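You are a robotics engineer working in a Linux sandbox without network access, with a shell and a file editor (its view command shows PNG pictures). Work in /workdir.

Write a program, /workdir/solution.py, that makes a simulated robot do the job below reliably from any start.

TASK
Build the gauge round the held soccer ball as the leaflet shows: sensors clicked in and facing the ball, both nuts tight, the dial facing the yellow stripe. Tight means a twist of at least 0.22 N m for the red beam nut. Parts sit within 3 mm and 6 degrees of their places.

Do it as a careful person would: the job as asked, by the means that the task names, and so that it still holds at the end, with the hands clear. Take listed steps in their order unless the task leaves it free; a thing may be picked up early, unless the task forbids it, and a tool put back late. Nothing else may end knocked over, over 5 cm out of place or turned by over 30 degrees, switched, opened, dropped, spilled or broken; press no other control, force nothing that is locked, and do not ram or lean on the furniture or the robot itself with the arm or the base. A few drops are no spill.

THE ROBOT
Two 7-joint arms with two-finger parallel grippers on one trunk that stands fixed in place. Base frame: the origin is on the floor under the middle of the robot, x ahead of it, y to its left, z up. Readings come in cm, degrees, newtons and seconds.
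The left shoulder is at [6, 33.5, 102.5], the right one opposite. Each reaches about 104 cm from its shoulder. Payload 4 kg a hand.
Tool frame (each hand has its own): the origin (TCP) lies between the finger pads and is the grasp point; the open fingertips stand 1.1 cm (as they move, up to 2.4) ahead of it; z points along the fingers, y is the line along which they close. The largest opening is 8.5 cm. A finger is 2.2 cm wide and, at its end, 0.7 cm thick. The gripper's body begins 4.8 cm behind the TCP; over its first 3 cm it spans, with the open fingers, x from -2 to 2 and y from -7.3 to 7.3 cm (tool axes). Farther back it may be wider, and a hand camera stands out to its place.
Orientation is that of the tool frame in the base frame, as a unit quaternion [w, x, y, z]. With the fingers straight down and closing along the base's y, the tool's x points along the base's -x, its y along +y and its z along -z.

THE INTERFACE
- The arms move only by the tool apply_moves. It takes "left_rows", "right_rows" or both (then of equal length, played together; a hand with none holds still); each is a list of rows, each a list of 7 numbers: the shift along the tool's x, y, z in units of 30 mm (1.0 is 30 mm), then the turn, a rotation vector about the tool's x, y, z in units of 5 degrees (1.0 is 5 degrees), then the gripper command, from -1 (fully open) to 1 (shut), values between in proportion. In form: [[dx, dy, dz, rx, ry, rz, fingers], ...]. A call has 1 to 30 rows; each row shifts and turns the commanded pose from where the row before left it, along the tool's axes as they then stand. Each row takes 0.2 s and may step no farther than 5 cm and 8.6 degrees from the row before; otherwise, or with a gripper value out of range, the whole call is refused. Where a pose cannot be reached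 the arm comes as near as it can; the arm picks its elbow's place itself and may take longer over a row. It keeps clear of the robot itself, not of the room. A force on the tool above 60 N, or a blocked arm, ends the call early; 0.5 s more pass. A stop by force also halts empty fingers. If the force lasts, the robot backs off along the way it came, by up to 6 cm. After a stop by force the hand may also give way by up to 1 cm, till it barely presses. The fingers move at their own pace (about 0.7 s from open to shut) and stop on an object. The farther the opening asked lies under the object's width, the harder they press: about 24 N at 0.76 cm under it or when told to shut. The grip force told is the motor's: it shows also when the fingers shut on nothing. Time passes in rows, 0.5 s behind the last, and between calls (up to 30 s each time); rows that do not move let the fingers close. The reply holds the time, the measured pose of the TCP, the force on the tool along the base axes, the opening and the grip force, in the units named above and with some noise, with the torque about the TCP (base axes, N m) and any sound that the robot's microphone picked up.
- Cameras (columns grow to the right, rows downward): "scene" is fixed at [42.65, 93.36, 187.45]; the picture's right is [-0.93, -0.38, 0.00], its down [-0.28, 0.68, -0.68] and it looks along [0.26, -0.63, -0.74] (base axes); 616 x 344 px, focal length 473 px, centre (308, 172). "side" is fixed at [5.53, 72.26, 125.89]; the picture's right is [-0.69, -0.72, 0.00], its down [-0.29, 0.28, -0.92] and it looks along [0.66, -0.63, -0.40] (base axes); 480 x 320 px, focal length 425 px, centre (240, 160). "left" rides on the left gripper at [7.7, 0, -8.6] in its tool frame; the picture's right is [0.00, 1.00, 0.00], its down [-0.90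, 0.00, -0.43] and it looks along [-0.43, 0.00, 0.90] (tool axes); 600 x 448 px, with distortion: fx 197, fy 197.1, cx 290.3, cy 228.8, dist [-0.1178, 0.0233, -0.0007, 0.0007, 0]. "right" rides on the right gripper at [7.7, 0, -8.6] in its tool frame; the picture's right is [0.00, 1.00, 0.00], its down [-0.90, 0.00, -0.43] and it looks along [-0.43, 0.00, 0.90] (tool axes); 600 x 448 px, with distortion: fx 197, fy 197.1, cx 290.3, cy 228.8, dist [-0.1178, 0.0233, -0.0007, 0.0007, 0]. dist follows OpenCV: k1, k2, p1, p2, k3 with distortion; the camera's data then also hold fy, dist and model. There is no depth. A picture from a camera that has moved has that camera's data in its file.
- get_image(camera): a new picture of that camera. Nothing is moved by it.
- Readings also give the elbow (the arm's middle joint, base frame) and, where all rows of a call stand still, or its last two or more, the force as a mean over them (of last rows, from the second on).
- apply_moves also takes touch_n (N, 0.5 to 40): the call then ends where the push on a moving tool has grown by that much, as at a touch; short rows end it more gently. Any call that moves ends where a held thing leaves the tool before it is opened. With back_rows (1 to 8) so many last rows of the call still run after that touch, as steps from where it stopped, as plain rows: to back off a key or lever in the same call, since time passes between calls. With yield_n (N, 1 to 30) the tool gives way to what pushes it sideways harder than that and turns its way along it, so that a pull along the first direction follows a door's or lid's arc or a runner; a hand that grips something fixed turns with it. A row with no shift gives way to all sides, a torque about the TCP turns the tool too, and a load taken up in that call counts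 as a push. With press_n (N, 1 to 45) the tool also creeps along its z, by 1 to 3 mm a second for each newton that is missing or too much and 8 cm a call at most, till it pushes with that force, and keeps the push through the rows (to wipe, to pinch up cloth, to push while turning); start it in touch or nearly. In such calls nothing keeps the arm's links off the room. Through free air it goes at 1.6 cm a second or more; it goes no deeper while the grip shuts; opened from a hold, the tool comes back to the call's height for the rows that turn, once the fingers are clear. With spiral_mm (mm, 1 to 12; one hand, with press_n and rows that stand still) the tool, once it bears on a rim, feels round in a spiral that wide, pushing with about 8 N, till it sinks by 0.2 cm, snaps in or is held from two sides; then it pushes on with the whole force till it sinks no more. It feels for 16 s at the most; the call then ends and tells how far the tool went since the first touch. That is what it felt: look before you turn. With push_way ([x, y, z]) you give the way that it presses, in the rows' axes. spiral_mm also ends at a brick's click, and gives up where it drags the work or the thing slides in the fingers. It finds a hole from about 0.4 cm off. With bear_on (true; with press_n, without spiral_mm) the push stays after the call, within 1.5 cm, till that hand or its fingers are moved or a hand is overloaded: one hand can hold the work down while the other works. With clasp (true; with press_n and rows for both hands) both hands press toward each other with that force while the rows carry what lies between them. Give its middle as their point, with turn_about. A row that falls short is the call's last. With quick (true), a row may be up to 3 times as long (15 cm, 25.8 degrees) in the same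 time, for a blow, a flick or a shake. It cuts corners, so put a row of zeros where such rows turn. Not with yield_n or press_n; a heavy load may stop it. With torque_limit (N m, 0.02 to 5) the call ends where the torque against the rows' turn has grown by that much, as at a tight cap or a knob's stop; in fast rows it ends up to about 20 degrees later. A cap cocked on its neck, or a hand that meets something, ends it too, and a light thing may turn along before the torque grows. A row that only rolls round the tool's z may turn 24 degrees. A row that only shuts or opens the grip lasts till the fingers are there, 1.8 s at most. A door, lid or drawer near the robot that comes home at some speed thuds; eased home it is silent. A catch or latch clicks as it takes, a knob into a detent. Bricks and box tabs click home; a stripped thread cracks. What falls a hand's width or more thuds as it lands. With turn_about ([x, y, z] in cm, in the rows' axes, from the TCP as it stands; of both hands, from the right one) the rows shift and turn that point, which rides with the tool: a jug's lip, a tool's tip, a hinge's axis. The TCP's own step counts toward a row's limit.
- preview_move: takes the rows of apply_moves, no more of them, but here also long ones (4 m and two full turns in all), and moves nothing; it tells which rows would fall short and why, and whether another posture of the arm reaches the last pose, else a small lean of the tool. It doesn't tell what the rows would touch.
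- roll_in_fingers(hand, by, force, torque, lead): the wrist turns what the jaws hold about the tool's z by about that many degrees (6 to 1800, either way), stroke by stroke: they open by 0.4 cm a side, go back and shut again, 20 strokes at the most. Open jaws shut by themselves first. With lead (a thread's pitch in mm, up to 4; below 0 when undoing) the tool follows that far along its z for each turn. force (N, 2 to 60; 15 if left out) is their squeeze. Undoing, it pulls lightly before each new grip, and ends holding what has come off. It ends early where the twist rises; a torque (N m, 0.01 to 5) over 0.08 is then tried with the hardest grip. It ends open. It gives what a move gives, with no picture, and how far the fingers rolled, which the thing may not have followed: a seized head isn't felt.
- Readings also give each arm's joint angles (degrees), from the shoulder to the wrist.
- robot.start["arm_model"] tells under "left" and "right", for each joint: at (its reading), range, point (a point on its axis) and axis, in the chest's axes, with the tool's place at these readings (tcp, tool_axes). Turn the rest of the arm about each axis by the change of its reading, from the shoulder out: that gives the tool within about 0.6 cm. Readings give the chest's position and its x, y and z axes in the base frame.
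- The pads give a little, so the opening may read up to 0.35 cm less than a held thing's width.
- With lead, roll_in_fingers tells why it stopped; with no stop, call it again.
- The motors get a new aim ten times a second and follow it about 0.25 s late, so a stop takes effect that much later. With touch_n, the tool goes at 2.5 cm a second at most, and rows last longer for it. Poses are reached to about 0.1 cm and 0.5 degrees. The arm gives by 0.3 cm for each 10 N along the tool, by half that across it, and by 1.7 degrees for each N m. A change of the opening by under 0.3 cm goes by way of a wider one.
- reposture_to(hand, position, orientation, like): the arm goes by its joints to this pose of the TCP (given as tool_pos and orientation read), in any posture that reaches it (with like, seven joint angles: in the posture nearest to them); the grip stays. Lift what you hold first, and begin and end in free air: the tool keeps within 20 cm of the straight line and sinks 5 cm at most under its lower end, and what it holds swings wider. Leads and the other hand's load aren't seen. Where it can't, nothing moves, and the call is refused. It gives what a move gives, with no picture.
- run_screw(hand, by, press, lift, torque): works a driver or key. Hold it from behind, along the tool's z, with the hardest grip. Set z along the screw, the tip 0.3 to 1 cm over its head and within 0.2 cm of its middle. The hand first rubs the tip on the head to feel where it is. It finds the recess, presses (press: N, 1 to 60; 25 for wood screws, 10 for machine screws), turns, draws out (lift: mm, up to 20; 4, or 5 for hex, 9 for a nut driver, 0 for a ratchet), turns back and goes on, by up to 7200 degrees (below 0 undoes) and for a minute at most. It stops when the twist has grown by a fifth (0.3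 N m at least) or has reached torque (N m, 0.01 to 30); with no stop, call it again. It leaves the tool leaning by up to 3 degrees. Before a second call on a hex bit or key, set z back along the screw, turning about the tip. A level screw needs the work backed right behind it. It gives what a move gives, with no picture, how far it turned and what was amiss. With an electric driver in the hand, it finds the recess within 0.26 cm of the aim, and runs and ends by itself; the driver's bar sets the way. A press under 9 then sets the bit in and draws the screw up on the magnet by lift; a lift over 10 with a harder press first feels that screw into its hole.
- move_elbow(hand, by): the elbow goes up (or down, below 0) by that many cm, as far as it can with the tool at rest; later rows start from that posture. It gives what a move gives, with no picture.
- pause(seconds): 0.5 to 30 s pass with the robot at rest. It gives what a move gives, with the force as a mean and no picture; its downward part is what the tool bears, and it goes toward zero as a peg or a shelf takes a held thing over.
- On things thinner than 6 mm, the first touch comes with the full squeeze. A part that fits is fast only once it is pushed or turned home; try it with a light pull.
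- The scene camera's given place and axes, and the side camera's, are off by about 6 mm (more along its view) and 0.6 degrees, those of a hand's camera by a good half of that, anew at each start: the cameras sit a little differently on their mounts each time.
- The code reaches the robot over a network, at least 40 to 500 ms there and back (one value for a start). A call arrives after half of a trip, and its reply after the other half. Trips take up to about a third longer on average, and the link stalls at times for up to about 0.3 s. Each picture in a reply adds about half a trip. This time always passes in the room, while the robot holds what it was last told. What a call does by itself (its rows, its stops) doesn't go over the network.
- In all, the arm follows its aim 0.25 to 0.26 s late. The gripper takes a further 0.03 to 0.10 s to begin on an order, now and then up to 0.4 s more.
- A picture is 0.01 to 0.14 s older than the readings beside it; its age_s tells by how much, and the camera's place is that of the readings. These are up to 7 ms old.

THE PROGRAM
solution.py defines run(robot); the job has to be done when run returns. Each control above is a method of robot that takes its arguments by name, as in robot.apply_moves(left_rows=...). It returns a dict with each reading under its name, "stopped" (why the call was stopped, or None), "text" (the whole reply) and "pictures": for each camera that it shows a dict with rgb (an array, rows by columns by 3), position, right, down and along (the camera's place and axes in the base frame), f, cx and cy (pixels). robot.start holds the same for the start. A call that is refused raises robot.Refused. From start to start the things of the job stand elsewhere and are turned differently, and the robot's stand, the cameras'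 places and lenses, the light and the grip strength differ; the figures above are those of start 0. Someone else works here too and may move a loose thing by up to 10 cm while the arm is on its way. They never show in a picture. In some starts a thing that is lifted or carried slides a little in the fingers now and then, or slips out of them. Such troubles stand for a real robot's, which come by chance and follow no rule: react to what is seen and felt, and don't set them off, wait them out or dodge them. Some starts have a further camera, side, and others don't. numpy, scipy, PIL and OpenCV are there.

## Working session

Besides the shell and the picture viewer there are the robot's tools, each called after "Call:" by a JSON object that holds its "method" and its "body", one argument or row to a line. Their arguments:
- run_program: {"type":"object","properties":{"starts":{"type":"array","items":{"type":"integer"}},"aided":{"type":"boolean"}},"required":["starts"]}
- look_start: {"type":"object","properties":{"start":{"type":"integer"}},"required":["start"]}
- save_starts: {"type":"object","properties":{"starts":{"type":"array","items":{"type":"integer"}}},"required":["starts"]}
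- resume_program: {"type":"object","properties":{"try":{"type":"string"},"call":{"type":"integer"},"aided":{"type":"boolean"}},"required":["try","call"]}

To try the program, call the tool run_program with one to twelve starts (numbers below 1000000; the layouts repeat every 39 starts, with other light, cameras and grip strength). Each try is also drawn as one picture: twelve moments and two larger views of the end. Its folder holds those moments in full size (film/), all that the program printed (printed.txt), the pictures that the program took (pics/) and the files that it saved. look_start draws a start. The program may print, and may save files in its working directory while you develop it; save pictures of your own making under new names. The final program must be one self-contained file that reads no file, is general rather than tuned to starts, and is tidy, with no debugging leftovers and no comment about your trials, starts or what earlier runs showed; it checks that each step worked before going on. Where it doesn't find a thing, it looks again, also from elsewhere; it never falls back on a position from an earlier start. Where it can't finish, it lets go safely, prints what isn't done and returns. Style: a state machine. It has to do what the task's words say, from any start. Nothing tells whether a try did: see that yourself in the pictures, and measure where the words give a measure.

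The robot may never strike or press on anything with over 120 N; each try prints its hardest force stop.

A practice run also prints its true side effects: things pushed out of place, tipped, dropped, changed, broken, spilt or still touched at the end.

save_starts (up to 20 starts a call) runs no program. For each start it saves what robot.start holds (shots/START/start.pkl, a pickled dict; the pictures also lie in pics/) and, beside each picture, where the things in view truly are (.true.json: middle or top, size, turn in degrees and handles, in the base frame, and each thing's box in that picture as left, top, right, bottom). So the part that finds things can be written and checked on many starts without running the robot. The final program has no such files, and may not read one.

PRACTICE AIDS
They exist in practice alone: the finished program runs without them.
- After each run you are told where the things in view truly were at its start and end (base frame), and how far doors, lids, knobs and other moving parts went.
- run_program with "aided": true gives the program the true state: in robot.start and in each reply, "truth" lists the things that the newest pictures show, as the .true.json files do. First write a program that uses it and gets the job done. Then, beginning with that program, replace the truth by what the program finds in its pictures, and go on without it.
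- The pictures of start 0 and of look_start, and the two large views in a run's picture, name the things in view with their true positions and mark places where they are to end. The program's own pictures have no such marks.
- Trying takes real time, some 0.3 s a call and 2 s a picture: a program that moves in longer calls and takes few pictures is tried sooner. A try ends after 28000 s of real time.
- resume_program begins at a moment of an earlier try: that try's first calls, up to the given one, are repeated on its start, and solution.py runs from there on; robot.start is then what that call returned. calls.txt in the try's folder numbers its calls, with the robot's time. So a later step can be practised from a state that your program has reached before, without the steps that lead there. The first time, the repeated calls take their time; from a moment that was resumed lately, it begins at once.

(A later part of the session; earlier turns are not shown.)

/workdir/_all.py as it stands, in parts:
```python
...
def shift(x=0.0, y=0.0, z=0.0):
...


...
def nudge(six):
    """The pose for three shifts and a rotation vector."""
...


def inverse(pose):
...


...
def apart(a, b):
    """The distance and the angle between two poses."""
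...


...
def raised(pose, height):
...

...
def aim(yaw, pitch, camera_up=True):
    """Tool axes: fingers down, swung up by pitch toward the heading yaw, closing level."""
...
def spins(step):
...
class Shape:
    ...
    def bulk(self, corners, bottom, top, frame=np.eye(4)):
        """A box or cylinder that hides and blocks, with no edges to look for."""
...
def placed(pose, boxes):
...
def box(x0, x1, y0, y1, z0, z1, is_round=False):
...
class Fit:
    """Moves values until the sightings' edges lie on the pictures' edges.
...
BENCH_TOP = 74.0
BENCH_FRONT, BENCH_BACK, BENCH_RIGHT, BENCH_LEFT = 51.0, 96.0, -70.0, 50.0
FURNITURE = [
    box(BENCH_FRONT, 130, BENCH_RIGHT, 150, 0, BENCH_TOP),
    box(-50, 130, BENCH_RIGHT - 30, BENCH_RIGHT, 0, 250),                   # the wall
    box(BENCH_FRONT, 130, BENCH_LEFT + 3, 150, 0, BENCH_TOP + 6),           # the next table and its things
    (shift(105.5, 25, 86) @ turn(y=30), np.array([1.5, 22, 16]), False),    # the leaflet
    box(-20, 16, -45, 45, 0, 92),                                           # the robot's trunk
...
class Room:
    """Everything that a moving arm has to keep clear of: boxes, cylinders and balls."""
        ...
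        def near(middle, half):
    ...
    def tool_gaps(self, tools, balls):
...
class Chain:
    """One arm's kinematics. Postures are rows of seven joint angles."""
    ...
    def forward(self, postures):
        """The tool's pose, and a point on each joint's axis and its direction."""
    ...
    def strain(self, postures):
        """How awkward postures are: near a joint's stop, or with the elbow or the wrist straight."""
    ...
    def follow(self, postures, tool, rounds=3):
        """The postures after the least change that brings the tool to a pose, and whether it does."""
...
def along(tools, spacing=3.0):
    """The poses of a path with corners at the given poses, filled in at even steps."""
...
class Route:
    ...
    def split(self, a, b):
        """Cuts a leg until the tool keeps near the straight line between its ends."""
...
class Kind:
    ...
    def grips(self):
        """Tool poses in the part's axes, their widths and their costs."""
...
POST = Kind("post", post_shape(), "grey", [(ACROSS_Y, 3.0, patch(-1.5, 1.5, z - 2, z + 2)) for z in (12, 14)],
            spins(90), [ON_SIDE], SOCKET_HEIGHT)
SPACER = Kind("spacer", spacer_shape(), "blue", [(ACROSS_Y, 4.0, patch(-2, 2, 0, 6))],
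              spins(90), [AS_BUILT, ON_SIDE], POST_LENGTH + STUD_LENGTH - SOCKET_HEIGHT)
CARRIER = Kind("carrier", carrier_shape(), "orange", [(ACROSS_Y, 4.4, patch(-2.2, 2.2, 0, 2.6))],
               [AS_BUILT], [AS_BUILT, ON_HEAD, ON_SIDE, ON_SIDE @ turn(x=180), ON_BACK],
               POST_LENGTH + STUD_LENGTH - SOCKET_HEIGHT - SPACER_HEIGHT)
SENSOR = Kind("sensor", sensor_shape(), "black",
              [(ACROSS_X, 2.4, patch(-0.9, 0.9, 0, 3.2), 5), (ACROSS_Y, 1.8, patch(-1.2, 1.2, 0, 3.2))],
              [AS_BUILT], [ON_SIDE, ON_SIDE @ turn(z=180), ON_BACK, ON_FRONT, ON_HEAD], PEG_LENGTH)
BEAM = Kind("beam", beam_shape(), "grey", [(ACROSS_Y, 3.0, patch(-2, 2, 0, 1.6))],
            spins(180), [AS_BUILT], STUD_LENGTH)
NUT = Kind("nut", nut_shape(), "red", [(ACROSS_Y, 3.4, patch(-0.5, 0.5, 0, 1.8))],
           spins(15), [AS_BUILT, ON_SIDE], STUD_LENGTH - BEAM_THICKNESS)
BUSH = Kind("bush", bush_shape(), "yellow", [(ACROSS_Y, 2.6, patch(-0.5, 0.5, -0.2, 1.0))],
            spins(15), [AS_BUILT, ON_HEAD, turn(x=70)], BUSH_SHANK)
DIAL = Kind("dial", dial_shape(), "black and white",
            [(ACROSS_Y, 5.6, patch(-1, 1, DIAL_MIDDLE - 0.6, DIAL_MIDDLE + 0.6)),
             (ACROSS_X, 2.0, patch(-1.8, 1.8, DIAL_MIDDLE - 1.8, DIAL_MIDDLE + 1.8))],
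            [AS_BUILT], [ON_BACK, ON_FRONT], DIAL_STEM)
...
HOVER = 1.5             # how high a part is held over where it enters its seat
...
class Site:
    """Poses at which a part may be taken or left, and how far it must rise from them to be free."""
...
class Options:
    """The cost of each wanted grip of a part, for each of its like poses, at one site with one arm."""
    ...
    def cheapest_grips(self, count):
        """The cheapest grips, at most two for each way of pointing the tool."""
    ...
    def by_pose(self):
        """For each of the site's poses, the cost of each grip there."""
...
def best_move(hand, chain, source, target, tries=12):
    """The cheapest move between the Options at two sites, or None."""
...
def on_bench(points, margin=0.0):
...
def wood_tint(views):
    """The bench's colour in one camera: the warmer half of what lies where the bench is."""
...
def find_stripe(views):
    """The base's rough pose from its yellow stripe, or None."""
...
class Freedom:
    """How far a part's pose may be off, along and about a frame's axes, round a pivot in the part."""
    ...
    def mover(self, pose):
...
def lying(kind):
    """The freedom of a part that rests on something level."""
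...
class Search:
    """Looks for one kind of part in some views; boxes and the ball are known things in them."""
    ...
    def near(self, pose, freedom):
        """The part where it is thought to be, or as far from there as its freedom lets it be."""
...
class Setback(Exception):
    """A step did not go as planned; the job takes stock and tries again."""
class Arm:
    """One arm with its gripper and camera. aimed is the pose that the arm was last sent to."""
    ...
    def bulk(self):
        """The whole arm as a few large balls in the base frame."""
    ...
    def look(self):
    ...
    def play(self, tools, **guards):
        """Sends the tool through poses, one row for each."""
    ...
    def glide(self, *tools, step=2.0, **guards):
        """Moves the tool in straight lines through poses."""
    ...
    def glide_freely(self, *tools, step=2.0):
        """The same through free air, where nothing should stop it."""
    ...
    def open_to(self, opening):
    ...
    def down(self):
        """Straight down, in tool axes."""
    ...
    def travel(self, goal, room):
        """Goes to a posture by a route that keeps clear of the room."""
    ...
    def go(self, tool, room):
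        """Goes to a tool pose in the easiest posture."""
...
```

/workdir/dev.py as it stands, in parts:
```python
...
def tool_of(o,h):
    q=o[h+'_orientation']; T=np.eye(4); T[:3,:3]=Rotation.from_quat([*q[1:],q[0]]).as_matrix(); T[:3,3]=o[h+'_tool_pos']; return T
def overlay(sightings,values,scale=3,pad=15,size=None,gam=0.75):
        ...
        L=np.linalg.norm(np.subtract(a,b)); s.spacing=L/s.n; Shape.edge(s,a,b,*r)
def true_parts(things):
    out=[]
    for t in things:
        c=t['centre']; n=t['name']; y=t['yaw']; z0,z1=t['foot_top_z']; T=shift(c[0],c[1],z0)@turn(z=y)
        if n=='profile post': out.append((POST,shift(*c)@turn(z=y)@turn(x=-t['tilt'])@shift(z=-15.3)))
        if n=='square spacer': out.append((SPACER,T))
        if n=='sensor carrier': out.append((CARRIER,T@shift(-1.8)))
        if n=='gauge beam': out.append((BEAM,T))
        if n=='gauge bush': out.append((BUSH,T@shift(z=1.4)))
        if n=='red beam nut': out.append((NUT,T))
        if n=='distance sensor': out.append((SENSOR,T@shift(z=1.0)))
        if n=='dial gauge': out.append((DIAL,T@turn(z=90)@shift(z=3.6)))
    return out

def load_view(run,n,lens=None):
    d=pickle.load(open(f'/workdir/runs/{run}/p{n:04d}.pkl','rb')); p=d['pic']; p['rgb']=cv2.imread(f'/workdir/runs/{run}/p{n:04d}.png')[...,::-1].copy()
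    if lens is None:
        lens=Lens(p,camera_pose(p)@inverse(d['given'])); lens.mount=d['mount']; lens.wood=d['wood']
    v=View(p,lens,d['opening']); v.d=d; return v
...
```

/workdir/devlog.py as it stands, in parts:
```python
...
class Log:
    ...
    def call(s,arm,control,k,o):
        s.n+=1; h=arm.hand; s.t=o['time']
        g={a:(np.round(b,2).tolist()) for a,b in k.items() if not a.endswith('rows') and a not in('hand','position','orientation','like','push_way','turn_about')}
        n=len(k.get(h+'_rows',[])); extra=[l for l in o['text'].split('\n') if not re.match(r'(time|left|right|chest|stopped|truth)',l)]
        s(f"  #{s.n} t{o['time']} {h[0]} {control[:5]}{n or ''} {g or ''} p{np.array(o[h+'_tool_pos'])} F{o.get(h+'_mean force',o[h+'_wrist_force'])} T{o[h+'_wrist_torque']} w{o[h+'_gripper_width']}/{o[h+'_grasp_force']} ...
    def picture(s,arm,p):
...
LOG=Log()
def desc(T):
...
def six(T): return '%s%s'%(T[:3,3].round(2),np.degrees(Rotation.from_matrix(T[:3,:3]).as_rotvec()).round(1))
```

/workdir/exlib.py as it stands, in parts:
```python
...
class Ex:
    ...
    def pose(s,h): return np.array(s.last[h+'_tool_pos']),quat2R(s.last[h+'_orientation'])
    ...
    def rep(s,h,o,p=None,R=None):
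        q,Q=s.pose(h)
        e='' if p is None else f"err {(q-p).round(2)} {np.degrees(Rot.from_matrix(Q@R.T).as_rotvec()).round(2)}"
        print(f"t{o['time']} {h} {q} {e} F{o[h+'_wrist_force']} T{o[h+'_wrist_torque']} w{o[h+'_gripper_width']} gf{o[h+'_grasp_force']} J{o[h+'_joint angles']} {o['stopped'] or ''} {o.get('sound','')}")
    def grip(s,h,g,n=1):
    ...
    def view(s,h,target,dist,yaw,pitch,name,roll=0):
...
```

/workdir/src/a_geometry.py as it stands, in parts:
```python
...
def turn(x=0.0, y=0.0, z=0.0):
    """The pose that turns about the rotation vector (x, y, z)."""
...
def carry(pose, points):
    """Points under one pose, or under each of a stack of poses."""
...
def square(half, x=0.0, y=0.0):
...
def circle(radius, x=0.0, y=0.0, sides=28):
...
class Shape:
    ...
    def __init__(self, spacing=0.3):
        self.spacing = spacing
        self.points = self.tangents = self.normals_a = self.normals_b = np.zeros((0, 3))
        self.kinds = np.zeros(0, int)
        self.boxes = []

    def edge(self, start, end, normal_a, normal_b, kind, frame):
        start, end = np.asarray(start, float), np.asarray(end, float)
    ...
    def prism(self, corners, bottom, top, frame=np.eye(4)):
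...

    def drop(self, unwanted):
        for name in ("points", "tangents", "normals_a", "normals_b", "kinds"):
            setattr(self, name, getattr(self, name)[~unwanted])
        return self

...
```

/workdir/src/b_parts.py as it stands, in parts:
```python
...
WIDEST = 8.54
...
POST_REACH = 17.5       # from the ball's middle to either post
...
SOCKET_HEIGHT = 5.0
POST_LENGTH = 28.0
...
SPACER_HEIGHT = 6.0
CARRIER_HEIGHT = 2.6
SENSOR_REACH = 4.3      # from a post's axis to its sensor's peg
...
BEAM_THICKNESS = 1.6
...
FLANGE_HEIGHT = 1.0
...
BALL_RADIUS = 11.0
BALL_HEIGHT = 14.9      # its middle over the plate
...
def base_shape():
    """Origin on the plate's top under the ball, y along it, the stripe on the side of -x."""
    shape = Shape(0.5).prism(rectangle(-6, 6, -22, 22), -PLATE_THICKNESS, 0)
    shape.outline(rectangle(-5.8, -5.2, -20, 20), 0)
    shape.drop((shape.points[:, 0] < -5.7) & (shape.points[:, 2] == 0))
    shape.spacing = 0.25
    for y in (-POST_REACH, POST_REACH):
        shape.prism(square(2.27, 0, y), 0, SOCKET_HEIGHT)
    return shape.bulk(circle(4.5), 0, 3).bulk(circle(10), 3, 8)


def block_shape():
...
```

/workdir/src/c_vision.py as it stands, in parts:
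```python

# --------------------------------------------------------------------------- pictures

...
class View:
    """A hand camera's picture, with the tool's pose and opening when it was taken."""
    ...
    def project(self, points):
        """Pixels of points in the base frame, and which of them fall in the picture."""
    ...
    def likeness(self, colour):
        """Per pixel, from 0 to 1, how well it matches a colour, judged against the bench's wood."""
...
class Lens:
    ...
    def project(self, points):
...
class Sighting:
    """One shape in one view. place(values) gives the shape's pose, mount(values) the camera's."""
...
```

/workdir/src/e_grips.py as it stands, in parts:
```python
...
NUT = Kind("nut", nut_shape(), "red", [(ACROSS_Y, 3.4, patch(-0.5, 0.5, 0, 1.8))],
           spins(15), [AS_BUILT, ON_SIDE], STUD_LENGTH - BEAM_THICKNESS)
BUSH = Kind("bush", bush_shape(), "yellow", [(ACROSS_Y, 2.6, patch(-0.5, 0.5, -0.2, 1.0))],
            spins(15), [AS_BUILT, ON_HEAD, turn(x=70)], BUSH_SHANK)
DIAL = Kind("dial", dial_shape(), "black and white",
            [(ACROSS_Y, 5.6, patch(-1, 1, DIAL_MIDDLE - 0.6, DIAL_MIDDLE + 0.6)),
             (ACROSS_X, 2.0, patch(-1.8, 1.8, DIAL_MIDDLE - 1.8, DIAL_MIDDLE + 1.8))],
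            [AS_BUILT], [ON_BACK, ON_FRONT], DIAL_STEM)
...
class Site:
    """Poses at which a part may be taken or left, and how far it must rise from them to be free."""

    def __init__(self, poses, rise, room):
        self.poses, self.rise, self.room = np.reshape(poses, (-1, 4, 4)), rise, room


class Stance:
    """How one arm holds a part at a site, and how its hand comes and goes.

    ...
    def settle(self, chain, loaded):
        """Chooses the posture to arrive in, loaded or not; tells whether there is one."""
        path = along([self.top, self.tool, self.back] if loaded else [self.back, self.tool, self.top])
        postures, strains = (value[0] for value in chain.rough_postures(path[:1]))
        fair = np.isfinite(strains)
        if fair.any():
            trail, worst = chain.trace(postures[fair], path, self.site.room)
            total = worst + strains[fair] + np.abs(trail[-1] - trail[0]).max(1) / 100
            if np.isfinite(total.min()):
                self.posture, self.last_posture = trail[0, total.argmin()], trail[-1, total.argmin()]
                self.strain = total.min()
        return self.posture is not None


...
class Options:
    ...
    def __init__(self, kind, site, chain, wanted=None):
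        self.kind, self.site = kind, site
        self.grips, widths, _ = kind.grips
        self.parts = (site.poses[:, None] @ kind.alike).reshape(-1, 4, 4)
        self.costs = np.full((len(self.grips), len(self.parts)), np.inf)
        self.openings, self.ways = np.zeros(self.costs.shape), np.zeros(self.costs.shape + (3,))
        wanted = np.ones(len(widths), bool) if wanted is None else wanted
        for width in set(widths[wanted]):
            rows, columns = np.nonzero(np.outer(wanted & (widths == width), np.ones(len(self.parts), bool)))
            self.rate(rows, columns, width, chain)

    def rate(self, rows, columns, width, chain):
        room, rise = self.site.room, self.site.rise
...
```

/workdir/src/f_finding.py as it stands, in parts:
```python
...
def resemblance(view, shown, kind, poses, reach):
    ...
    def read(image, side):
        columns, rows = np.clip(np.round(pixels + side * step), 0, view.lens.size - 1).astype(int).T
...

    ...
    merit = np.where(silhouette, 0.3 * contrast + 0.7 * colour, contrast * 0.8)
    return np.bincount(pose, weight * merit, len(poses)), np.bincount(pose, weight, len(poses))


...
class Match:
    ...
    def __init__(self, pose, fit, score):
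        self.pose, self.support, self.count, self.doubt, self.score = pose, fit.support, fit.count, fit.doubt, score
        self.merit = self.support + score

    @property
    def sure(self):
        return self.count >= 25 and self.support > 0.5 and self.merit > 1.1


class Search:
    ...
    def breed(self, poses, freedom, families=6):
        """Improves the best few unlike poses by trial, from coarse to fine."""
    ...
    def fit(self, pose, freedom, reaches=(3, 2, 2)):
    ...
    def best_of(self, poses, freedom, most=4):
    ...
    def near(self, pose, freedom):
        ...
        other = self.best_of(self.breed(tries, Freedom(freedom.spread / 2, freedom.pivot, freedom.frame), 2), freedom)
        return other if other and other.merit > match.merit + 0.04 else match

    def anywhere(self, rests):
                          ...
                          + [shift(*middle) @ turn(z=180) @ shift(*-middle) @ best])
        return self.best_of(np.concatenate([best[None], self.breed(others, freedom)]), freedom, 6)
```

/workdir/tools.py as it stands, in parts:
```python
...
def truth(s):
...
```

View /workdir/v/a.png

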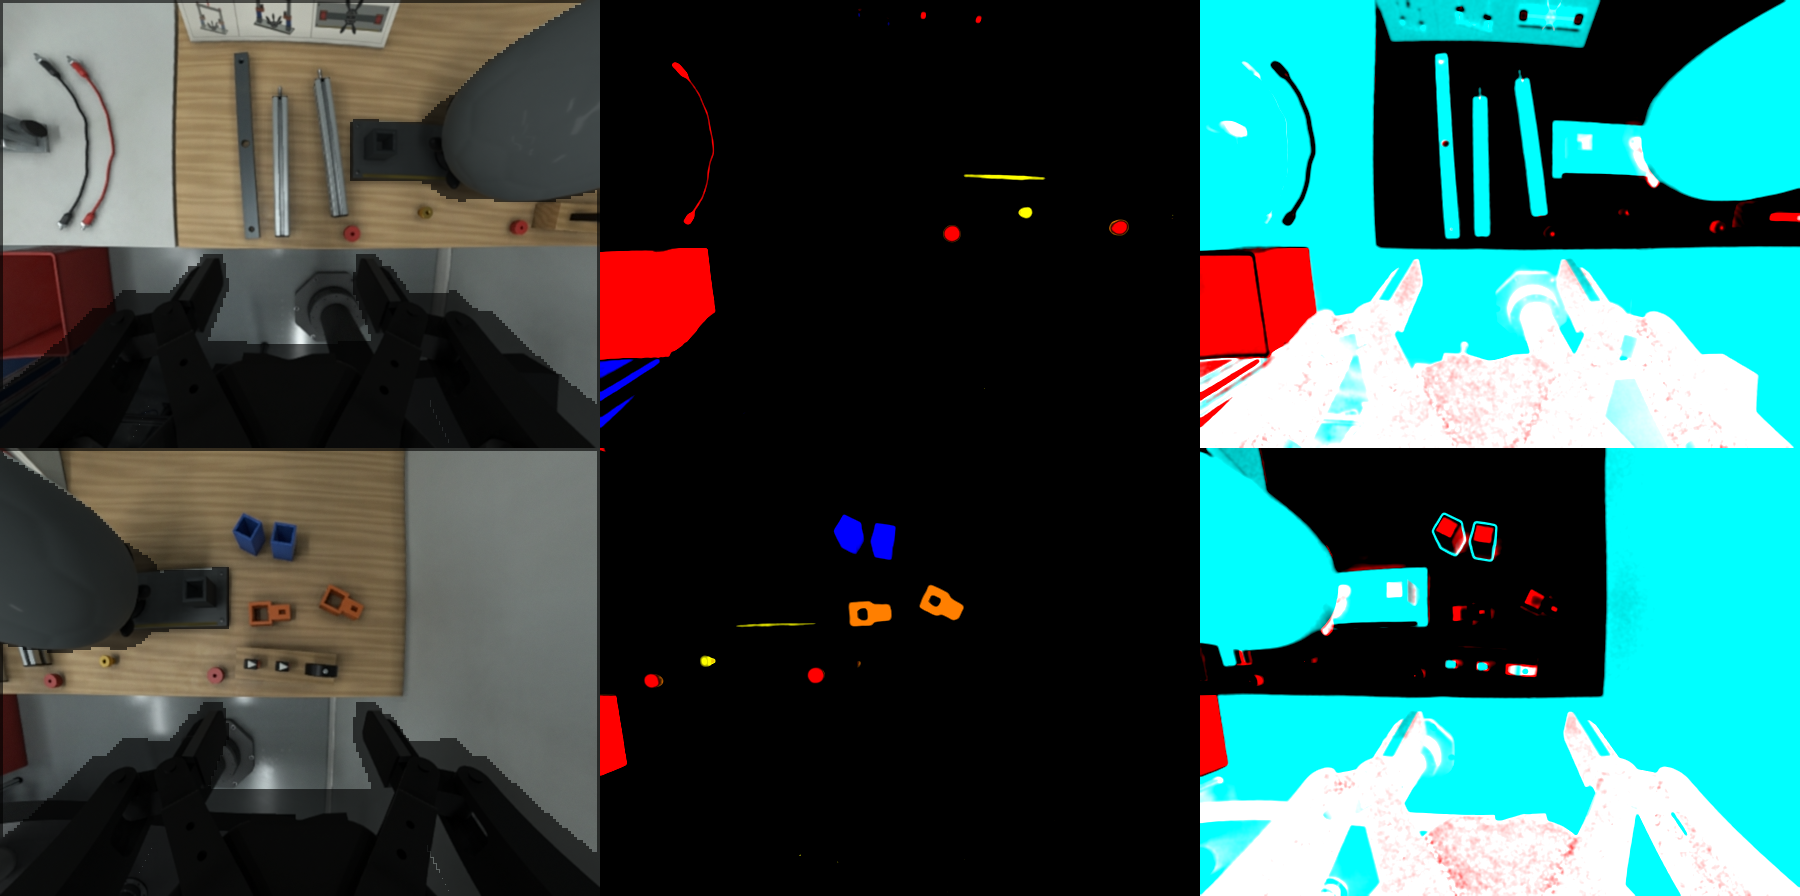

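```bash
cd /workdir && python3 - <<'E'
s=open('src/a_geometry.py').read()
s=s.replace('''        self.boxes = []
''','''        self.boxes = []
        self.telltales = np.zeros((0, 4))
''')
s=s.replace('''    def drop(self, unwanted):''','''    def tell(self, inside, outside):
        """Points that must show the body's colour and points that must not; they tell its ends."""
        self.telltales = np.r_[np.c_[inside, np.ones(len(inside))], np.c_[outside, -np.ones(len(outside))]]
        return self

    def drop(self, unwanted):''')
open('src/a_geometry.py','w').write(s)
s=open('src/b_parts.py').read()
s=s.replace('''    shape.spacing = 0.2
    return shape.prism(circle(0.4''','''    shape.tell([(0, 0, z) for z in (0.6, 1.4, POST_LENGTH - 0.8, POST_LENGTH + 1.4, POST_LENGTH + 2.1)],
               [(0, 0, -1.6), (0, 0, -2.2)] + [(x, y, POST_LENGTH + 2) for x, y in square(1.1)])
    shape.spacing = 0.2
    return shape.prism(circle(0.4''')
s=s.replace('''BEAM_THICKNESS)
    return shape


def nut''','''BEAM_THICKNESS)
    return shape.tell([(x, y, 0.8) for x in (-18.8, 18.8) for y in (-0.9, 0.9)],
                      [(x, y, 0.8) for x in (-20.8, 20.8) for y in (-0.9, 0.9)])


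def nut''')
open('src/b_parts.py','w').write(s)
s=open('src/f_finding.py').read()
s=s.replace('''    return np.bincount(pose, weight * merit, len(poses)), np.bincount(pose, weight, len(poses))
''','''    sums, counts = np.bincount(pose, weight * merit, len(poses)), np.bincount(pose, weight, len(poses))
    pixels, inside = view.project(carry(poses, shape.telltales[:, :3]))
    columns, rows = np.moveaxis(np.clip(np.round(pixels), 0, view.lens.size - 1).astype(int), -1, 0)
    weight = 3 * inside * shown[rows, columns]
    return sums + (weight * (0.3 + (likeness[rows, columns] - 0.5) * shape.telltales[:, 3])).sum(1), counts + weight.sum(1)
''')
s=s.replace('''        return self.best_of(np.concatenate([best[None], self.breed(others, freedom)]), freedom, 6)''','''        heads = np.concatenate([best[None], self.breed(others, freedom)])
        return max((self.fit(pose, freedom) for pose in heads), key=lambda match: match.merit + 0.12 * match.pose[2, 2])''')
s=s.replace('''        self.merit = self.support + score
''','''        self.merit = (self.support + 3 * score) / 4
''').replace("self.merit > 1.1","self.merit > 0.5").replace("match.merit + 0.04","match.merit + 0.02").replace("0.12 * match.pose[2, 2]","0.04 * match.pose[2, 2]")
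open('src/f_finding.py','w').write(s)

s=open('src/e_grips.py').read()
s=s.replace('''    """Poses at which a part may be taken or left, and how far it must rise from them to be free."""

    def __init__(self, poses, rise, room):
        self.poses, self.rise, self.room = np.reshape(poses, (-1, 4, 4)), rise, room
''','''    """Poses at which a part may be taken or left, and how far it must rise from them to be free.

    stroke is how far the hand must be able to turn it clockwise there.
    """

    def __init__(self, poses, rise, room, stroke=0):
        self.poses, self.rise, self.room, self.stroke = np.reshape(poses, (-1, 4, 4)), rise, room, stroke
''')
s=s.replace('''        path = along([self.top, self.tool, self.back] if loaded else [self.back, self.tool, self.top])
''','''        turned = [self.part @ turn(z=-angle) @ self.grip for angle in range(15, self.site.stroke + 1, 15)]
        path = along([self.top, self.tool, *turned, *turned[::-1], self.tool, self.back] if loaded
                     else [self.back, self.tool, self.top])
''')
s=s.replace('''            self.rate(rows, columns, width, chain)
''','''            self.rate(rows, columns, width, chain)
        self.costs = np.max([np.roll(self.costs, steps, 1) for steps in range(site.stroke // 15 + 1)], 0)
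''')
open('src/e_grips.py','w').write(s)
E
python3 t10.py 0 1 2 3 4 5 | awk '/err/{ if ($3>0.7||$4>9||$10<0.55) print; next} {print}'
```

```text
0 [4.721 0.151 0.313] [4.605 0.15  0.31 ] [72.09 -9.98 75.2 ][0.  0.  0.2]
   post err 42.09 57.5 sup 0.36 n 46 sc 0.48 t1.3
   dial err 60.90 8.3 sup 0.35 n 31 sc 0.50 t1.0
   sensor err 10.15 179.7 sup 0.82 n 77 sc 0.81 t1.4
   sensor err 5.82 179.9 sup 0.72 n 85 sc 0.72 t1.5
1 [4.602 0.105 0.233] [4.639 0.102 0.232] [71.58 -9.73 75.2 ][0.  0.  0.2]
   bush err 0.43 180.0 sup 0.57 n 100 sc 0.70 t0.9
   beam err 7.07 0.5 sup 0.67 n 173 sc 0.61 t1.5
   sensor err 1.72 179.9 sup 0.83 n 143 sc 0.69 t1.6
   sensor err 0.05 15.1 sup 0.67 n 132 sc 0.61 t1.5
2 [4.694 0.175 0.318] [4.791 0.135 0.294] [72.03 -9.75 75.2 ][0.  0.  0.1]
   nut err 1.89 90.3 sup 0.58 n 73 sc 0.59 t0.9
   post err 4.53 1.1 sup 0.45 n 104 sc 0.50 t1.7
3 [4.639 0.131 0.336] [4.673 0.161 0.325] [ 71.81 -10.39  75.2 ][ 0.   0.  -2.8]
   spacer err 0.90 2.8 sup 0.83 n 141 sc 0.76 t1.8
   bush err 0.68 1.1 sup 0.56 n 79 sc 0.53 t1.6
   post err 1.08 0.8 sup 0.55 n 119 sc 0.72 t2.2
   post err 33.30 176.0 sup 0.65 n 133 sc 0.55 t2.5
   dial err 0.43 178.9 sup 0.95 n 52 sc 0.56 t1.7
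   sensor err 5.23 168.1 sup 0.81 n 44 sc 0.65 t2.4
   sensor err 3.09 90.1 sup 0.52 n 101 sc 0.53 t2.3
4 [4.768 0.106 0.217] [4.834 0.147 0.243] [71.45 -9.38 75.2 ][ 0.  0. -0.]
   spacer err 0.75 1.6 sup 0.89 n 129 sc 0.75 t1.8
   sensor err 0.56 147.6 sup 0.46 n 73 sc 0.58 t2.3
5 [4.724 0.161 0.29 ] [4.702 0.157 0.301] [72.3  -9.48 75.2 ][0.  0.  0.2]
   spacer err 0.76 0.2 sup 0.97 n 141 sc 0.82 t1.9
   carrier err 0.75 0.6 sup 0.80 n 142 sc 0.74 t1.8
   nut err 2.25 89.8 sup 0.62 n 66 sc 0.65 t1.4
   nut err 1.87 90.0 sup 0.53 n 67 sc 0.61 t1.3
   beam err 11.76 0.4 sup 0.58 n 144 sc 0.58 t2.4
   dial err 63.49 6.0 sup 0.30 n 27 sc 0.43 t1.6
   sensor err 5.98 180.0 sup 0.85 n 80 sc 0.83 t2.3
   sensor err 8.92 123.6 sup 0.79 n 80 sc 0.85 t2.2
```

```bash
cd /workdir && cat > src/h_job.py <<'E'


# --------------------------------------------------------------------------- the job

HANDS = ("left", "right")
OVERVIEWS = {"left": shift(55, 25, 105) @ aim(0, 20), "right": shift(55, -45, 105) @ aim(0, 20)}
PARKING = {"left": shift(42, 38, 108) @ aim(0, 25), "right": shift(42, -45, 108) @ aim(0, 25)}
LIFT = 5.0              # how high a part is lifted straight off the bench
NUT_TORQUE = 0.38       # N m
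MOST_SETBACKS = 6       # for one step


class Part:
    """One of the gauge's parts; its pose is None while it is not known."""

    def __init__(self, kind):
        self.kind, self.pose, self.built = kind, None, False


class Step:
    """One part to be built in; seat is its place in the base's axes."""

    def __init__(self, name, kind, seat):
        self.name, self.kind, self.seat = name, kind, seat
        self.part, self.setbacks = None, 0


def leaflet():
    """The steps in the leaflet's order."""
    def pair(kind, height, reach=POST_REACH):
        return [Step(f"{side} {kind.name}", kind, shift(0, sign * reach, height) @ turn(z=-90 * sign))
                for side, sign in (("right", -1), ("left", 1))]

    carriers, beam_top = SOCKET_HEIGHT + SPACER_HEIGHT, POST_LENGTH + BEAM_THICKNESS
    return [*pair(POST, 0), *pair(SPACER, SOCKET_HEIGHT), *pair(CARRIER, carriers),
            *pair(SENSOR, carriers + CARRIER_HEIGHT, POST_REACH - SENSOR_REACH),
            Step("beam", BEAM, shift(z=POST_LENGTH) @ turn(z=90)), *pair(NUT, beam_top),
            Step("bush", BUSH, shift(z=beam_top)), Step("dial", DIAL, shift(z=beam_top + FLANGE_HEIGHT))]


class Job:
    """A state machine: each state is a method that returns the next state, or None at the end."""

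    def __init__(self, robot):
        self.robot, readings = robot, dict(robot.start)
        self.arms = {hand: Arm(robot, hand, readings) for hand in HANDS}
        self.steps = leaflet()
        self.parts = [Part(step.kind) for step in self.steps]
        self.base = self.block = None
        self.step = self.part = self.arm = self.move = None
        self.final = False      # whether the move under way ends in the part's seat

    def run(self):
        state = self.survey
        state = DEV.begin(self, state)  # dev
        while state:
            try:
                DEV.enter(self, state)  # dev
                state = state()
            except (Setback, self.robot.Refused) as trouble:
                print(f"{self.step.name if self.step else 'survey'}: {trouble}")
                LOG("SETBACK", trouble)  # dev
                state = self.recover

    # ----------------------------------------------------------------------- what is where

    @property
    def ball(self):
        return carry(self.base, np.array([0, 0, BALL_HEIGHT]))

    @property
    def seat(self):
        return self.base @ self.step.seat

    def things(self, without=None):
        """The boxes of all that is known on the bench."""
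        boxes = [] if self.base is None else placed(self.base, BASE.boxes)
        boxes += [] if self.block is None else placed(self.block, BLOCK.boxes)
        for part in self.parts:
            if part.pose is not None and part is not without:
                boxes += placed(part.pose, part.kind.shape.boxes)
        return boxes

    def room(self, arm=None, without=None):
        """What there is to keep clear of; with an arm named, the other arm too."""
        boxes, balls = FURNITURE + self.things(without), []
        if self.base is None:
            boxes = boxes + [box(BENCH_FRONT + 8, BENCH_BACK, -30, 10, BENCH_TOP, BENCH_TOP + 28)]
        else:
            balls.append([*self.ball, BALL_RADIUS])
        for other in self.arms.values():
            if arm not in (None, other):
                balls += list(other.bulk())
        return Room(boxes, balls)

    def search(self, views, part):
        return Search(views, part.kind, self.things(part), self.ball)

    def look_from(self, hand, tool):
        arm = self.arms[hand]
        arm.go(tool, self.room(arm))
        return arm.look()

    def park(self, arm):
        arm.go(PARKING[arm.hand], self.room(arm))

    # ----------------------------------------------------------------------- states

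    def survey(self):
        """Finds the base, and with it how the two hand cameras really sit."""
        views = {hand: [View(self.robot.start["pictures"][hand], arm.lens, WIDEST)] for hand, arm in self.arms.items()}
        for hand, arm in self.arms.items():
            views[hand].append(self.look_from(hand, OVERVIEWS[hand]))
            arm.lens.wood = wood_tint(views[hand][1:])
        views["right"].append(self.look_from("right", shift(48, -14, 98) @ aim(10, 30)))
        self.base = find_stripe(views["left"] + views["right"])
        if self.base is None:
            raise Setback("the yellow stripe is not to be seen")
        level = shift(*self.base[:3, 3])
        for hand, sign in (("right", -1), ("left", 1)):
            for x, y, z, yaw, pitch in ((-18, 12, 13, -15, 40), (-2, 28, 17, -80, 35)):
                views[hand].append(self.look_from(hand, level @ shift(x, sign * y, z) @ aim(sign * yaw, pitch)))
        self.calibrate(views)
        self.views = views["left"] + views["right"]
        return self.take_stock

    def calibrate(self, views):
        place, sightings = Freedom(np.zeros(6), np.zeros(3)).mover(self.base), []
        for first, hand in zip((6, 12), HANDS):
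            def mount(values, first=first, given=self.arms[hand].lens.given):
                return given @ nudge(values[first:first + 6])
            sightings += [Sighting(view, BASE, place, ball=self.ball, mount=mount) for view in views[hand]]
        fit = Fit(sightings, [1, 1, 0.05, 0.02, 0.02, 2] + [0.3, 0.3, 0.3, 0.4, 0.4, 0.4] * 2,
                  reaches=(7, 6, 5, 4, 3, 2, 2, 1.5))
        LOG("calib", fit.values, fit.doubt, fit.support, six(place(fit.values)))  # dev
        if fit.support < 0.5:
            raise Setback("the base does not fit its pictures")
        self.base = place(fit.values)
        for sighting in sightings:
            sighting.view.lens.mount = sighting.mount(fit.values)

    def take_stock(self):
        DEV.fill(self)  # dev
        return self.next_step

    def next_step(self):
        self.step = next((step for step in self.steps if step.part is None), None)
        return self.plan if self.step else self.finish

    def target(self):
        kind, room = self.step.kind, self.room(without=self.part)
        return Site(self.seat, kind.entry + HOVER, room, 105 if kind is NUT else 0)

    def plan(self):
        """Chooses the part, the arm and the grip; a part is set down between where none will do."""
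        kind, choices = self.step.kind, []
        loose = [part for part in self.parts if part.kind is kind and not part.built]
        for self.part, (hand, arm) in itertools.product(loose, self.arms.items()):
            target = Options(kind, self.target(), arm.chain)
            source = Options(kind, Site(self.part.pose, LIFT, target.site.room), arm.chain, np.isfinite(target.least))
            move = best_move(hand, arm.chain, source, target)
            if move:
                choices.append((move.cost + apart(self.part.pose, self.seat)[0] / 25, self.part, move))
        self.final = bool(choices)
        if not choices:
            for self.part in loose:
                choices += [(cost, self.part, move) for cost, move in self.detours()]
        if not choices:
            raise Setback("no way to take it to its place")
        _, self.part, self.move = min(choices, key=lambda choice: choice[0])
        self.arm = self.arms[self.move.hand]
        LOG("plan", self.final, self.move.hand, self.move.cost, desc(self.move.take.tool), self.move.take.opening, "->", desc(self.move.leave.tool), self.move.leave.opening)  # dev
        return self.approach

    def free_places(self):
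        """Poses in which the part in question could be set down."""
        kind, room = self.part.kind, self.room(without=self.part)
        yaws = spins(30)[:max(1, 12 // len(kind.alike))]
        poses = np.array([shift(x, y, BENCH_TOP) @ yaw @ kind.rests[0] for yaw in yaws
                          for x, y in itertools.product((57, 62, 68), range(-54, 40, 7))])
        poses = poses[on_bench(carry(poses, kind.balls[:, :3]), 1.5).all(1)]
        things = Room(self.things(self.part), room.balls)
        return poses[things.tool_gaps(poses, kind.balls) > 1.5]

    def detours(self):
        """Moves to a place from which another grip or the other arm can take the part to its seat."""
        kind, target = self.part.kind, self.target()
        source, stop = Site(self.part.pose, LIFT, target.room), Site(self.free_places(), LIFT, target.room)
        legs = {}
        for (hand, arm), site in itertools.product(self.arms.items(), (source, target)):
            there = Options(kind, site, arm.chain)
            wanted = there.cheapest_grips(14)
            legs[hand, site] = there, (Options(kind, stop, arm.chain, wanted).by_pose() + there.least + kind.grips[2]).min(1)
        places = stop.poses[:, :3, 3]
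        way = np.linalg.norm(places - self.part.pose[:3, 3], axis=1) + np.linalg.norm(places - self.seat[:3, 3], axis=1)
        totals = [(legs[first, source][1][i] + legs[second, target][1][i] + way[i] / 40, first, second, i)
                  for first, second in itertools.product(HANDS, HANDS) for i in range(len(places))]
        for cost, first, second, i in sorted(totals)[:8]:
            moves = []
            for hand, site in ((first, source), (second, target)):
                chain, there = self.arms[hand].chain, legs[hand, site][0]
                here = Options(kind, Site(stop.poses[i], LIFT, stop.room), chain, there.cheapest_grips(14))
                moves.append(best_move(hand, chain, *((there, here) if site is source else (here, there))))
            if all(moves):
                return [(cost, moves[0])]
        return []

    def approach(self):
        """Brings the open hand before the part and looks at it closely."""
        arm, part, take = self.arm, self.part, self.move.take
        for other in self.arms.values():
            if other is not arm:
                self.park(other)
        arm.open_to(take.opening)
        arm.travel(take.posture, self.room(arm))
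        match = self.search([arm.look()], part).near(take.part, lying(part.kind))
        DEV.match("approach", match, take.part)  # dev
        if not match.sure:
            raise Setback("it is not where it was")
        part.pose = match.pose
        return self.pick

    def pick(self):
        arm, part, take = self.arm, self.part, self.move.take
        tool = part.pose @ take.grip
        arm.glide_freely(tool @ inverse(take.tool) @ take.back)
        if arm.glide(tool, touch_n=6):
            raise Setback("the fingers met something on their way to it")
        match = self.search([arm.look()], part).near(part.pose, lying(part.kind))
        DEV.match("between", match, part.pose)  # dev
        before = arm.tool
        arm.open_to(0)
        if abs(arm.opening - self.move.width + 0.1) > 0.35:
            raise Setback("the fingers did not close on it")
        arm.load, arm.held, part.pose = part, inverse(before) @ part.pose, None
        arm.held[1, 3] -= carry(arm.held, part.kind.middle)[1] - carry(inverse(take.grip), part.kind.middle)[1]
        arm.glide_freely(raised(arm.aimed, LIFT), step=1.0)
        return self.bring

    def check_hold(self):
        """Looks how the part sits in the fingers."""
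        arm = self.arm
        if abs(arm.opening - self.move.width + 0.1) > 0.35:
            raise Setback("it has left the fingers")
        view = arm.look()
        freedom = Freedom([0.3, 0.03, 0.3, 0.3, 4, 0.3], inverse(arm.held)[:3, 3], view.tool)
        match = self.search([view], self.part).near(view.tool @ arm.held, freedom)
        DEV.match("hold", match, view.tool @ arm.held, view.tool)  # dev
        if match.sure:
            arm.held = inverse(view.tool) @ match.pose

    def bring(self):
        self.arm.travel(self.move.leave.posture, self.room(self.arm))
        self.check_hold()
        return self.put

    def put(self):
        arm, leave = self.arm, self.move.leave

        def tool_at(height):
            return raised(leave.part, height) @ inverse(arm.held)

        def height():
            return (arm.tool @ arm.held)[2, 3] - leave.part[2, 3]

        arm.glide_freely(tool_at(leave.site.rise))
        for _ in range(3):
            arm.glide(tool_at(-0.4), step=1.0, touch_n=6)
            LOG("height", height())  # dev
            if height() < 0.25:
                return self.release
            arm.play([arm.aimed] * 3, press_n=12, spiral_mm=4, push_way=arm.down())
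            LOG("height", height())  # dev
        raise Setback("it does not go into its place")

    def release(self):
        arm, part, leave = self.arm, self.part, self.move.leave
        tool = arm.tool
        arm.open_to(leave.opening)
        part.pose, arm.load = leave.part, None
        arm.glide_freely(shift(*(leave.back - leave.tool)[:3, 3]) @ tool)
        return self.inspect

    def inspect(self):
        part = self.part
        freedom = Freedom([0.2, 0.2, 0.2, 1, 1, 2], part.kind.middle)
        match = self.search([self.arm.look()], part).near(part.pose, freedom)
        DEV.match("inspect", match, part.pose)  # dev
        if self.final:
            part.built, self.step.part = True, part
        else:
            part.pose = match.pose
        return self.next_step

    def recover(self):
        return None

    def finish(self):
        return None


def run(robot):
    Job(robot).run()
E
python3 - <<'E'
s=open('/workdir/src/b_parts.py').read()
s+='''

BASE, BLOCK = base_shape(), block_shape()
'''
open('/workdir/src/b_parts.py','w').write(s)
s=open('/workdir/dev.py').read()
a=s.index('def true_parts'); b=s.index('def load_view')
tp=s[a:b]
open('/workdir/devhead.py','w').write('''import sys,os,glob,json,pickle
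sys.path.insert(0,'/workdir')
from devlog import *
'''+tp+'''
class Dev:
    stop_after=None; truth=False
    def begin(s,job,state):
        st=job.robot.start
        if st['time']>0:
            d=s.saved
            job.base,job.block=d['base'],d['block']
            for h,a in job.arms.items(): a.lens.mount,a.lens.wood,a.aimed,a.fingers=d['arms'][h]
            for p,(pose,built) in zip(job.parts,d['parts']): p.pose,p.built=pose,built
            for t,i in zip(job.steps,d['steps']): t.part=None if i is None else job.parts[i]
            LOG.n=d['n']; LOG.t=st['time']
            return job.next_step
        return state
    def prepare(s,robot):
        st=robot.start
        s.start=int(os.getcwd().split('start')[-1].split('_')[0])
        if st['time']>0:
            fs=sorted(glob.glob('/workdir/runs/*_start%d*/state_%.1f.pkl'%(s.start,st['time'])))
            s.saved=pickle.load(open(fs[-1],'rb'))
            for k,v in s.saved['start'].items():
                if k=='pictures' or k not in st: st[k]=v
            for k,v in s.saved['start0'].items(): st.setdefault('_'+k,v)
    def enter(s,job,state):
        LOG.tag='%s/%s'%(job.step.name if job.step else '',state.__name__); LOG('==',LOG.tag,'cpu %.0f'%time.process_time())
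        if state.__name__=='next_step':
            pickle.dump(dict(base=job.base,block=job.block,arms={h:(a.lens.mount,a.lens.wood,a.aimed,a.fingers) for h,a in job.arms.items()},
                parts=[(p.pose,p.built) for p in job.parts],steps=[None if t.part is None else job.parts.index(t.part) for t in job.steps],n=LOG.n,
                start={**job.arms['left'].readings,'pictures':{h:job.robot.start['pictures'][h] for h in job.arms}},start0={},given={h:a.lens.given for h,a in job.arms.items()}),open('state_%.1f.pkl'%LOG.t,'wb'))
            LOG('SAVED',LOG.n,LOG.t)
            if s.stop_after is not None and sum(t.part is not None for t in job.steps)>=s.stop_after: raise Done()
    def fill(s,job):
        import tools
        T=true_parts(tools.truth(s.start%39))
        for K,p in T:
            next(q for q in job.parts if q.kind is K and q.pose is None).pose=p
            if K is DIAL: job.block=p@turn(z=-90)@shift(-6.1)
    def match(s,name,m,pose,frame=None):
        F=np.eye(4) if frame is None else frame.copy()
        if frame is None: F[:3,3]=pose[:3,3]
        LOG('  match',name,six(inverse(F)@m.pose@inverse(pose)@F),'sup %.2f n %d sc %.2f'%(m.support,m.count,m.score),m.doubt[:6])
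        pickle.dump(dict(pose=m.pose,prior=pose),open('m%04d.pkl'%LOG.n,'wb'))
class Done(Exception): pass
DEV=Dev()
''')
E
cat > build.py <<'E'
import sys,glob,re
src=''.join(open(f).read() for f in sorted(glob.glob('/workdir/src/[a-y]_*.py')))
if sys.argv[1]=='final':
    src=''.join(l for l in src.splitlines(True) if not l.rstrip().endswith('# dev'))
else:
    src=src+open('/workdir/devhead.py').read()+'\n'+'\n'.join(sys.argv[2:])+'''
def run(robot):
    DEV.prepare(robot); job=Job(robot)
    if robot.start['time']>0:
        for h,a in job.arms.items(): a.lens.given=DEV.saved['given'][h]
    try: job.run()
    except Done: pass
    except Exception:
        import traceback; LOG(traceback.format_exc()); raise
'''
open('/workdir/solution.py','w').write(src)
E
cat > fake.py <<'E'
"""kinematic stand-in to catch crashes offline"""
import sys,pickle,os,time,numpy as np
os.makedirs('/tmp/f_start%s'%sys.argv[1],exist_ok=True); os.chdir('/tmp/f_start%s'%sys.argv[1])
sys.path.insert(0,'/workdir')
import solution as S
class Robot:
    class Refused(Exception): pass
    def __init__(s,n):
        s.start=pickle.load(open(f'/workdir/shots/{n}/start.pkl','rb')); s.r=dict(s.start); s.t=0
        s.C={h:S.Chain(s.start,h) for h in S.HANDS}; s.q={h:np.array(s.start[h+'_joint angles']) for h in S.HANDS}; s.w={h:8.54 for h in S.HANDS}
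    def reply(s):
        o={'stopped':None,'text':'','time':round(s.t,1)}
        for h in S.HANDS:
            T=s.C[h].forward(s.q[h][None])[0][0]; x,y,z,w=S.Rotation.from_matrix(T[:3,:3]).as_quat()
            o.update({h+'_tool_pos':T[:3,3],h+'_orientation':[w,x,y,z],h+'_joint angles':s.q[h],h+'_gripper_width':s.w[h],h+'_wrist_force':[0,0,0],h+'_mean force':[0,0,0],h+'_wrist_torque':[0,0,0],h+'_grasp_force':0})
        return o
    def reposture_to(s,hand,position,orientation,like):
        s.t+=1+np.abs(s.q[hand]-like).max()/20; s.q[hand]=np.array(like); return s.reply()
    def apply_moves(s,**k):
        for h in S.HANDS:
            T=s.C[h].forward(s.q[h][None])[0][0]
            for r in k.get(h+'_rows',[]):
                T=T@S.nudge(np.r_[np.array(r[:3])*3,np.array(r[3:6])*5]); q,ok=s.C[h].follow(s.q[h][None],T); s.q[h]=q[0]; s.t+=.2
                if not ok[0] or not np.isfinite(s.C[h].strain(q)[0]): print('SHORT',q)
                s.w[h]=8.54*(1-r[6])/2 if r[6]<1 else job.move.width
        s.t+=.9; return s.reply()
    def get_image(s,camera):
        p=dict(s.start['pictures'][camera]); T=s.C[camera].forward(s.q[camera][None])[0][0]@job.arms[camera].lens.given
        p.update(position=T[:3,3],right=T[:3,0],down=T[:3,1],along=T[:3,2]); return {'pictures':{camera:p}}
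class M:
    def __init__(s,p): s.pose=p; s.sure=True; s.support=s.score=s.merit=1; s.count=99; s.doubt=np.zeros(6)
S.Search.__init__=lambda *a,**k:None; S.Search.near=lambda s,p,f:M(p)
S.find_stripe=lambda v:S.shift(71.83,-9.81,75.2); S.Job.calibrate=lambda s,v:None; S.wood_tint=lambda v:np.zeros(3)
S.LOG.picture=lambda *a:None; S.DEV.match=lambda *a:None
if len(sys.argv)>2: exec(sys.argv[2])
r=Robot(int(sys.argv[1])); S.DEV.prepare(r); job=S.Job(r)
try: job.run()
except S.Done: pass
print('robot time',r.t,'cpu',time.process_time())
E
python3 build.py dev "DEV.stop_after=6" && python3 fake.py 0 | grep -v '^  #\|^==.*/\(pick\|put\|rel\|insp\|next\|bring\)\|height\|SAVED'
```

```text
< truncated: earlier output is in /tmp/bash_jobs.1000/7439ccb73c06/stdout >
 left 2.12 p[ 55.4 -18.1  76.7] yaw-30 pitch70 camup 6.20 -> p[ 55.4 -18.1  76.7] yaw-30 pitch70 camup 6.20
== right carrier/approach cpu 386
== right carrier/plan cpu 386
plan False left 2.12 p[ 55.4 -18.1  76.7] yaw-30 pitch70 camup 6.20 -> p[ 55.4 -18.1  76.7] yaw-30 pitch70 camup 6.20
== right carrier/approach cpu 390
== right carrier/plan cpu 391
plan False left 2.12 p[ 55.4 -18.1  76.7] yaw-30 pitch70 camup 6.20 -> p[ 55.4 -18.1  76.7] yaw-30 pitch70 camup 6.20
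== right carrier/approach cpu 395
== right carrier/plan cpu 395
plan False left 2.12 p[ 55.4 -18.1  76.7] yaw-30 pitch70 camup 6.20 -> p[ 55.4 -18.1  76.7] yaw-30 pitch70 camup 6.20
== right carrier/approach cpu 399
== right carrier/plan cpu 399
plan False left 2.12 p[ 55.4 -18.1  76.7] yaw-30 pitch70 camup 6.20 -> p[ 55.4 -18.1  76.7] yaw-30 pitch70 camup 6.20
== right carrier/approach cpu 404
== right carrier/plan cpu 404
plan False left 2.12 p[ 55.4 -18.1  76.7] yaw-30 pitch70 camup 6.20 -> p[ 55.4 -18.1  76.7] yaw-30 pitch70 camup 6.20
== right carrier/approach cpu 409
== right carrier/plan cpu 409
plan False left 2.12 p[ 55.4 -18.1  76.7] yaw-30 pitch70 camup 6.20 -> p[ 55.4 -18.1  76.7] yaw-30 pitch70 camup 6.20
== right carrier/approach cpu 413
== right carrier/plan cpu 414
plan False left 2.12 p[ 55.4 -18.1  76.7] yaw-30 pitch70 camup 6.20 -> p[ 55.4 -18.1  76.7] yaw-30 pitch70 camup 6.20
== right carrier/approach cpu 418
== right carrier/plan cpu 418
plan False left 2.12 p[ 55.4 -18.1  76.7] yaw-30 pitch70 camup 6.20 -> p[ 55.4 -18.1  76.7] yaw-30 pitch70 camup 6.20
== right carrier/approach cpu 423
== right carrier/plan cpu 424
plan False left 2.12 p[ 55.4 -18.1  76.7] yaw-30 pitch70 camup 6.20 -> p[ 55.4 -18.1  76.7] yaw-30 pitch70 camup 6.20
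== right carrier/approach cpu 429
== right carrier/plan cpu 429
plan False left 2.12 p[ 55.4 -18.1  76.7] yaw-30 pitch70 camup 6.20 -> p[ 55.4 -18.1  76.7] yaw-30 pitch70 camup 6.20
== right carrier/approach cpu 434
== right carrier/plan cpu 434
plan False left 2.12 p[ 55.4 -18.1  76.7] yaw-30 pitch70 camup 6.20 -> p[ 55.4 -18.1  76.7] yaw-30 pitch70 camup 6.20
== right carrier/approach cpu 439
== right carrier/plan cpu 439
plan False left 2.12 p[ 55.4 -18.1  76.7] yaw-30 pitch70 camup 6.20 -> p[ 55.4 -18.1  76.7] yaw-30 pitch70 camup 6.20
== right carrier/approach cpu 443
== right carrier/plan cpu 444
plan False left 2.12 p[ 55.4 -18.1  76.7] yaw-30 pitch70 camup 6.20 -> p[ 55.4 -18.1  76.7] yaw-30 pitch70 camup 6.20
== right carrier/approach cpu 448
== right carrier/plan cpu 449
plan False left 2.12 p[ 55.4 -18.1  76.7] yaw-30 pitch70 camup 6.20 -> p[ 55.4 -18.1  76.7] yaw-30 pitch70 camup 6.20
== right carrier/approach cpu 454
== right carrier/plan cpu 454
plan False left 2.12 p[ 55.4 -18.1  76.7] yaw-30 pitch70 camup 6.20 -> p[ 55.4 -18.1  76.7] yaw-30 pitch70 camup 6.20
== right carrier/approach cpu 459
== right carrier/plan cpu 460
plan False left 2.12 p[ 55.4 -18.1  76.7] yaw-30 pitch70 camup 6.20 -> p[ 55.4 -18.1  76.7] yaw-30 pitch70 camup 6.20
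== right carrier/approach cpu 465
== right carrier/plan cpu 466
plan False left 2.12 p[ 55.4 -18.1  76.7] yaw-30 pitch70 camup 6.20 -> p[ 55.4 -18.1  76.7] yaw-30 pitch70 camup 6.20
== right carrier/approach cpu 471
== right carrier/plan cpu 471
plan False left 2.12 p[ 55.4 -18.1  76.7] yaw-30 pitch70 camup 6.20 -> p[ 55.4 -18.1  76.7] yaw-30 pitch70 camup 6.20
== right carrier/approach cpu 476
== right carrier/plan cpu 476
plan False left 2.12 p[ 55.4 -18.1  76.7] yaw-30 pitch70 camup 6.20 -> p[ 55.4 -18.1  76.7] yaw-30 pitch70 camup 6.20
== right carrier/approach cpu 481
== right carrier/plan cpu 481
plan False left 2.12 p[ 55.4 -18.1  76.7] yaw-30 pitch70 camup 6.20 -> p[ 55.4 -18.1  76.7] yaw-30 pitch70 camup 6.20
== right carrier/approach cpu 486
== right carrier/plan cpu 486
plan False left 2.12 p[ 55.4 -18.1  76.7] yaw-30 pitch70 camup 6.20 -> p[ 55.4 -18.1  76.7] yaw-30 pitch70 camup 6.20
== right carrier/approach cpu 491
== right carrier/plan cpu 491
plan F
Still running in the background as job /tmp/bash_jobs.1000/7439ccb73c06 (pid 2321).
```

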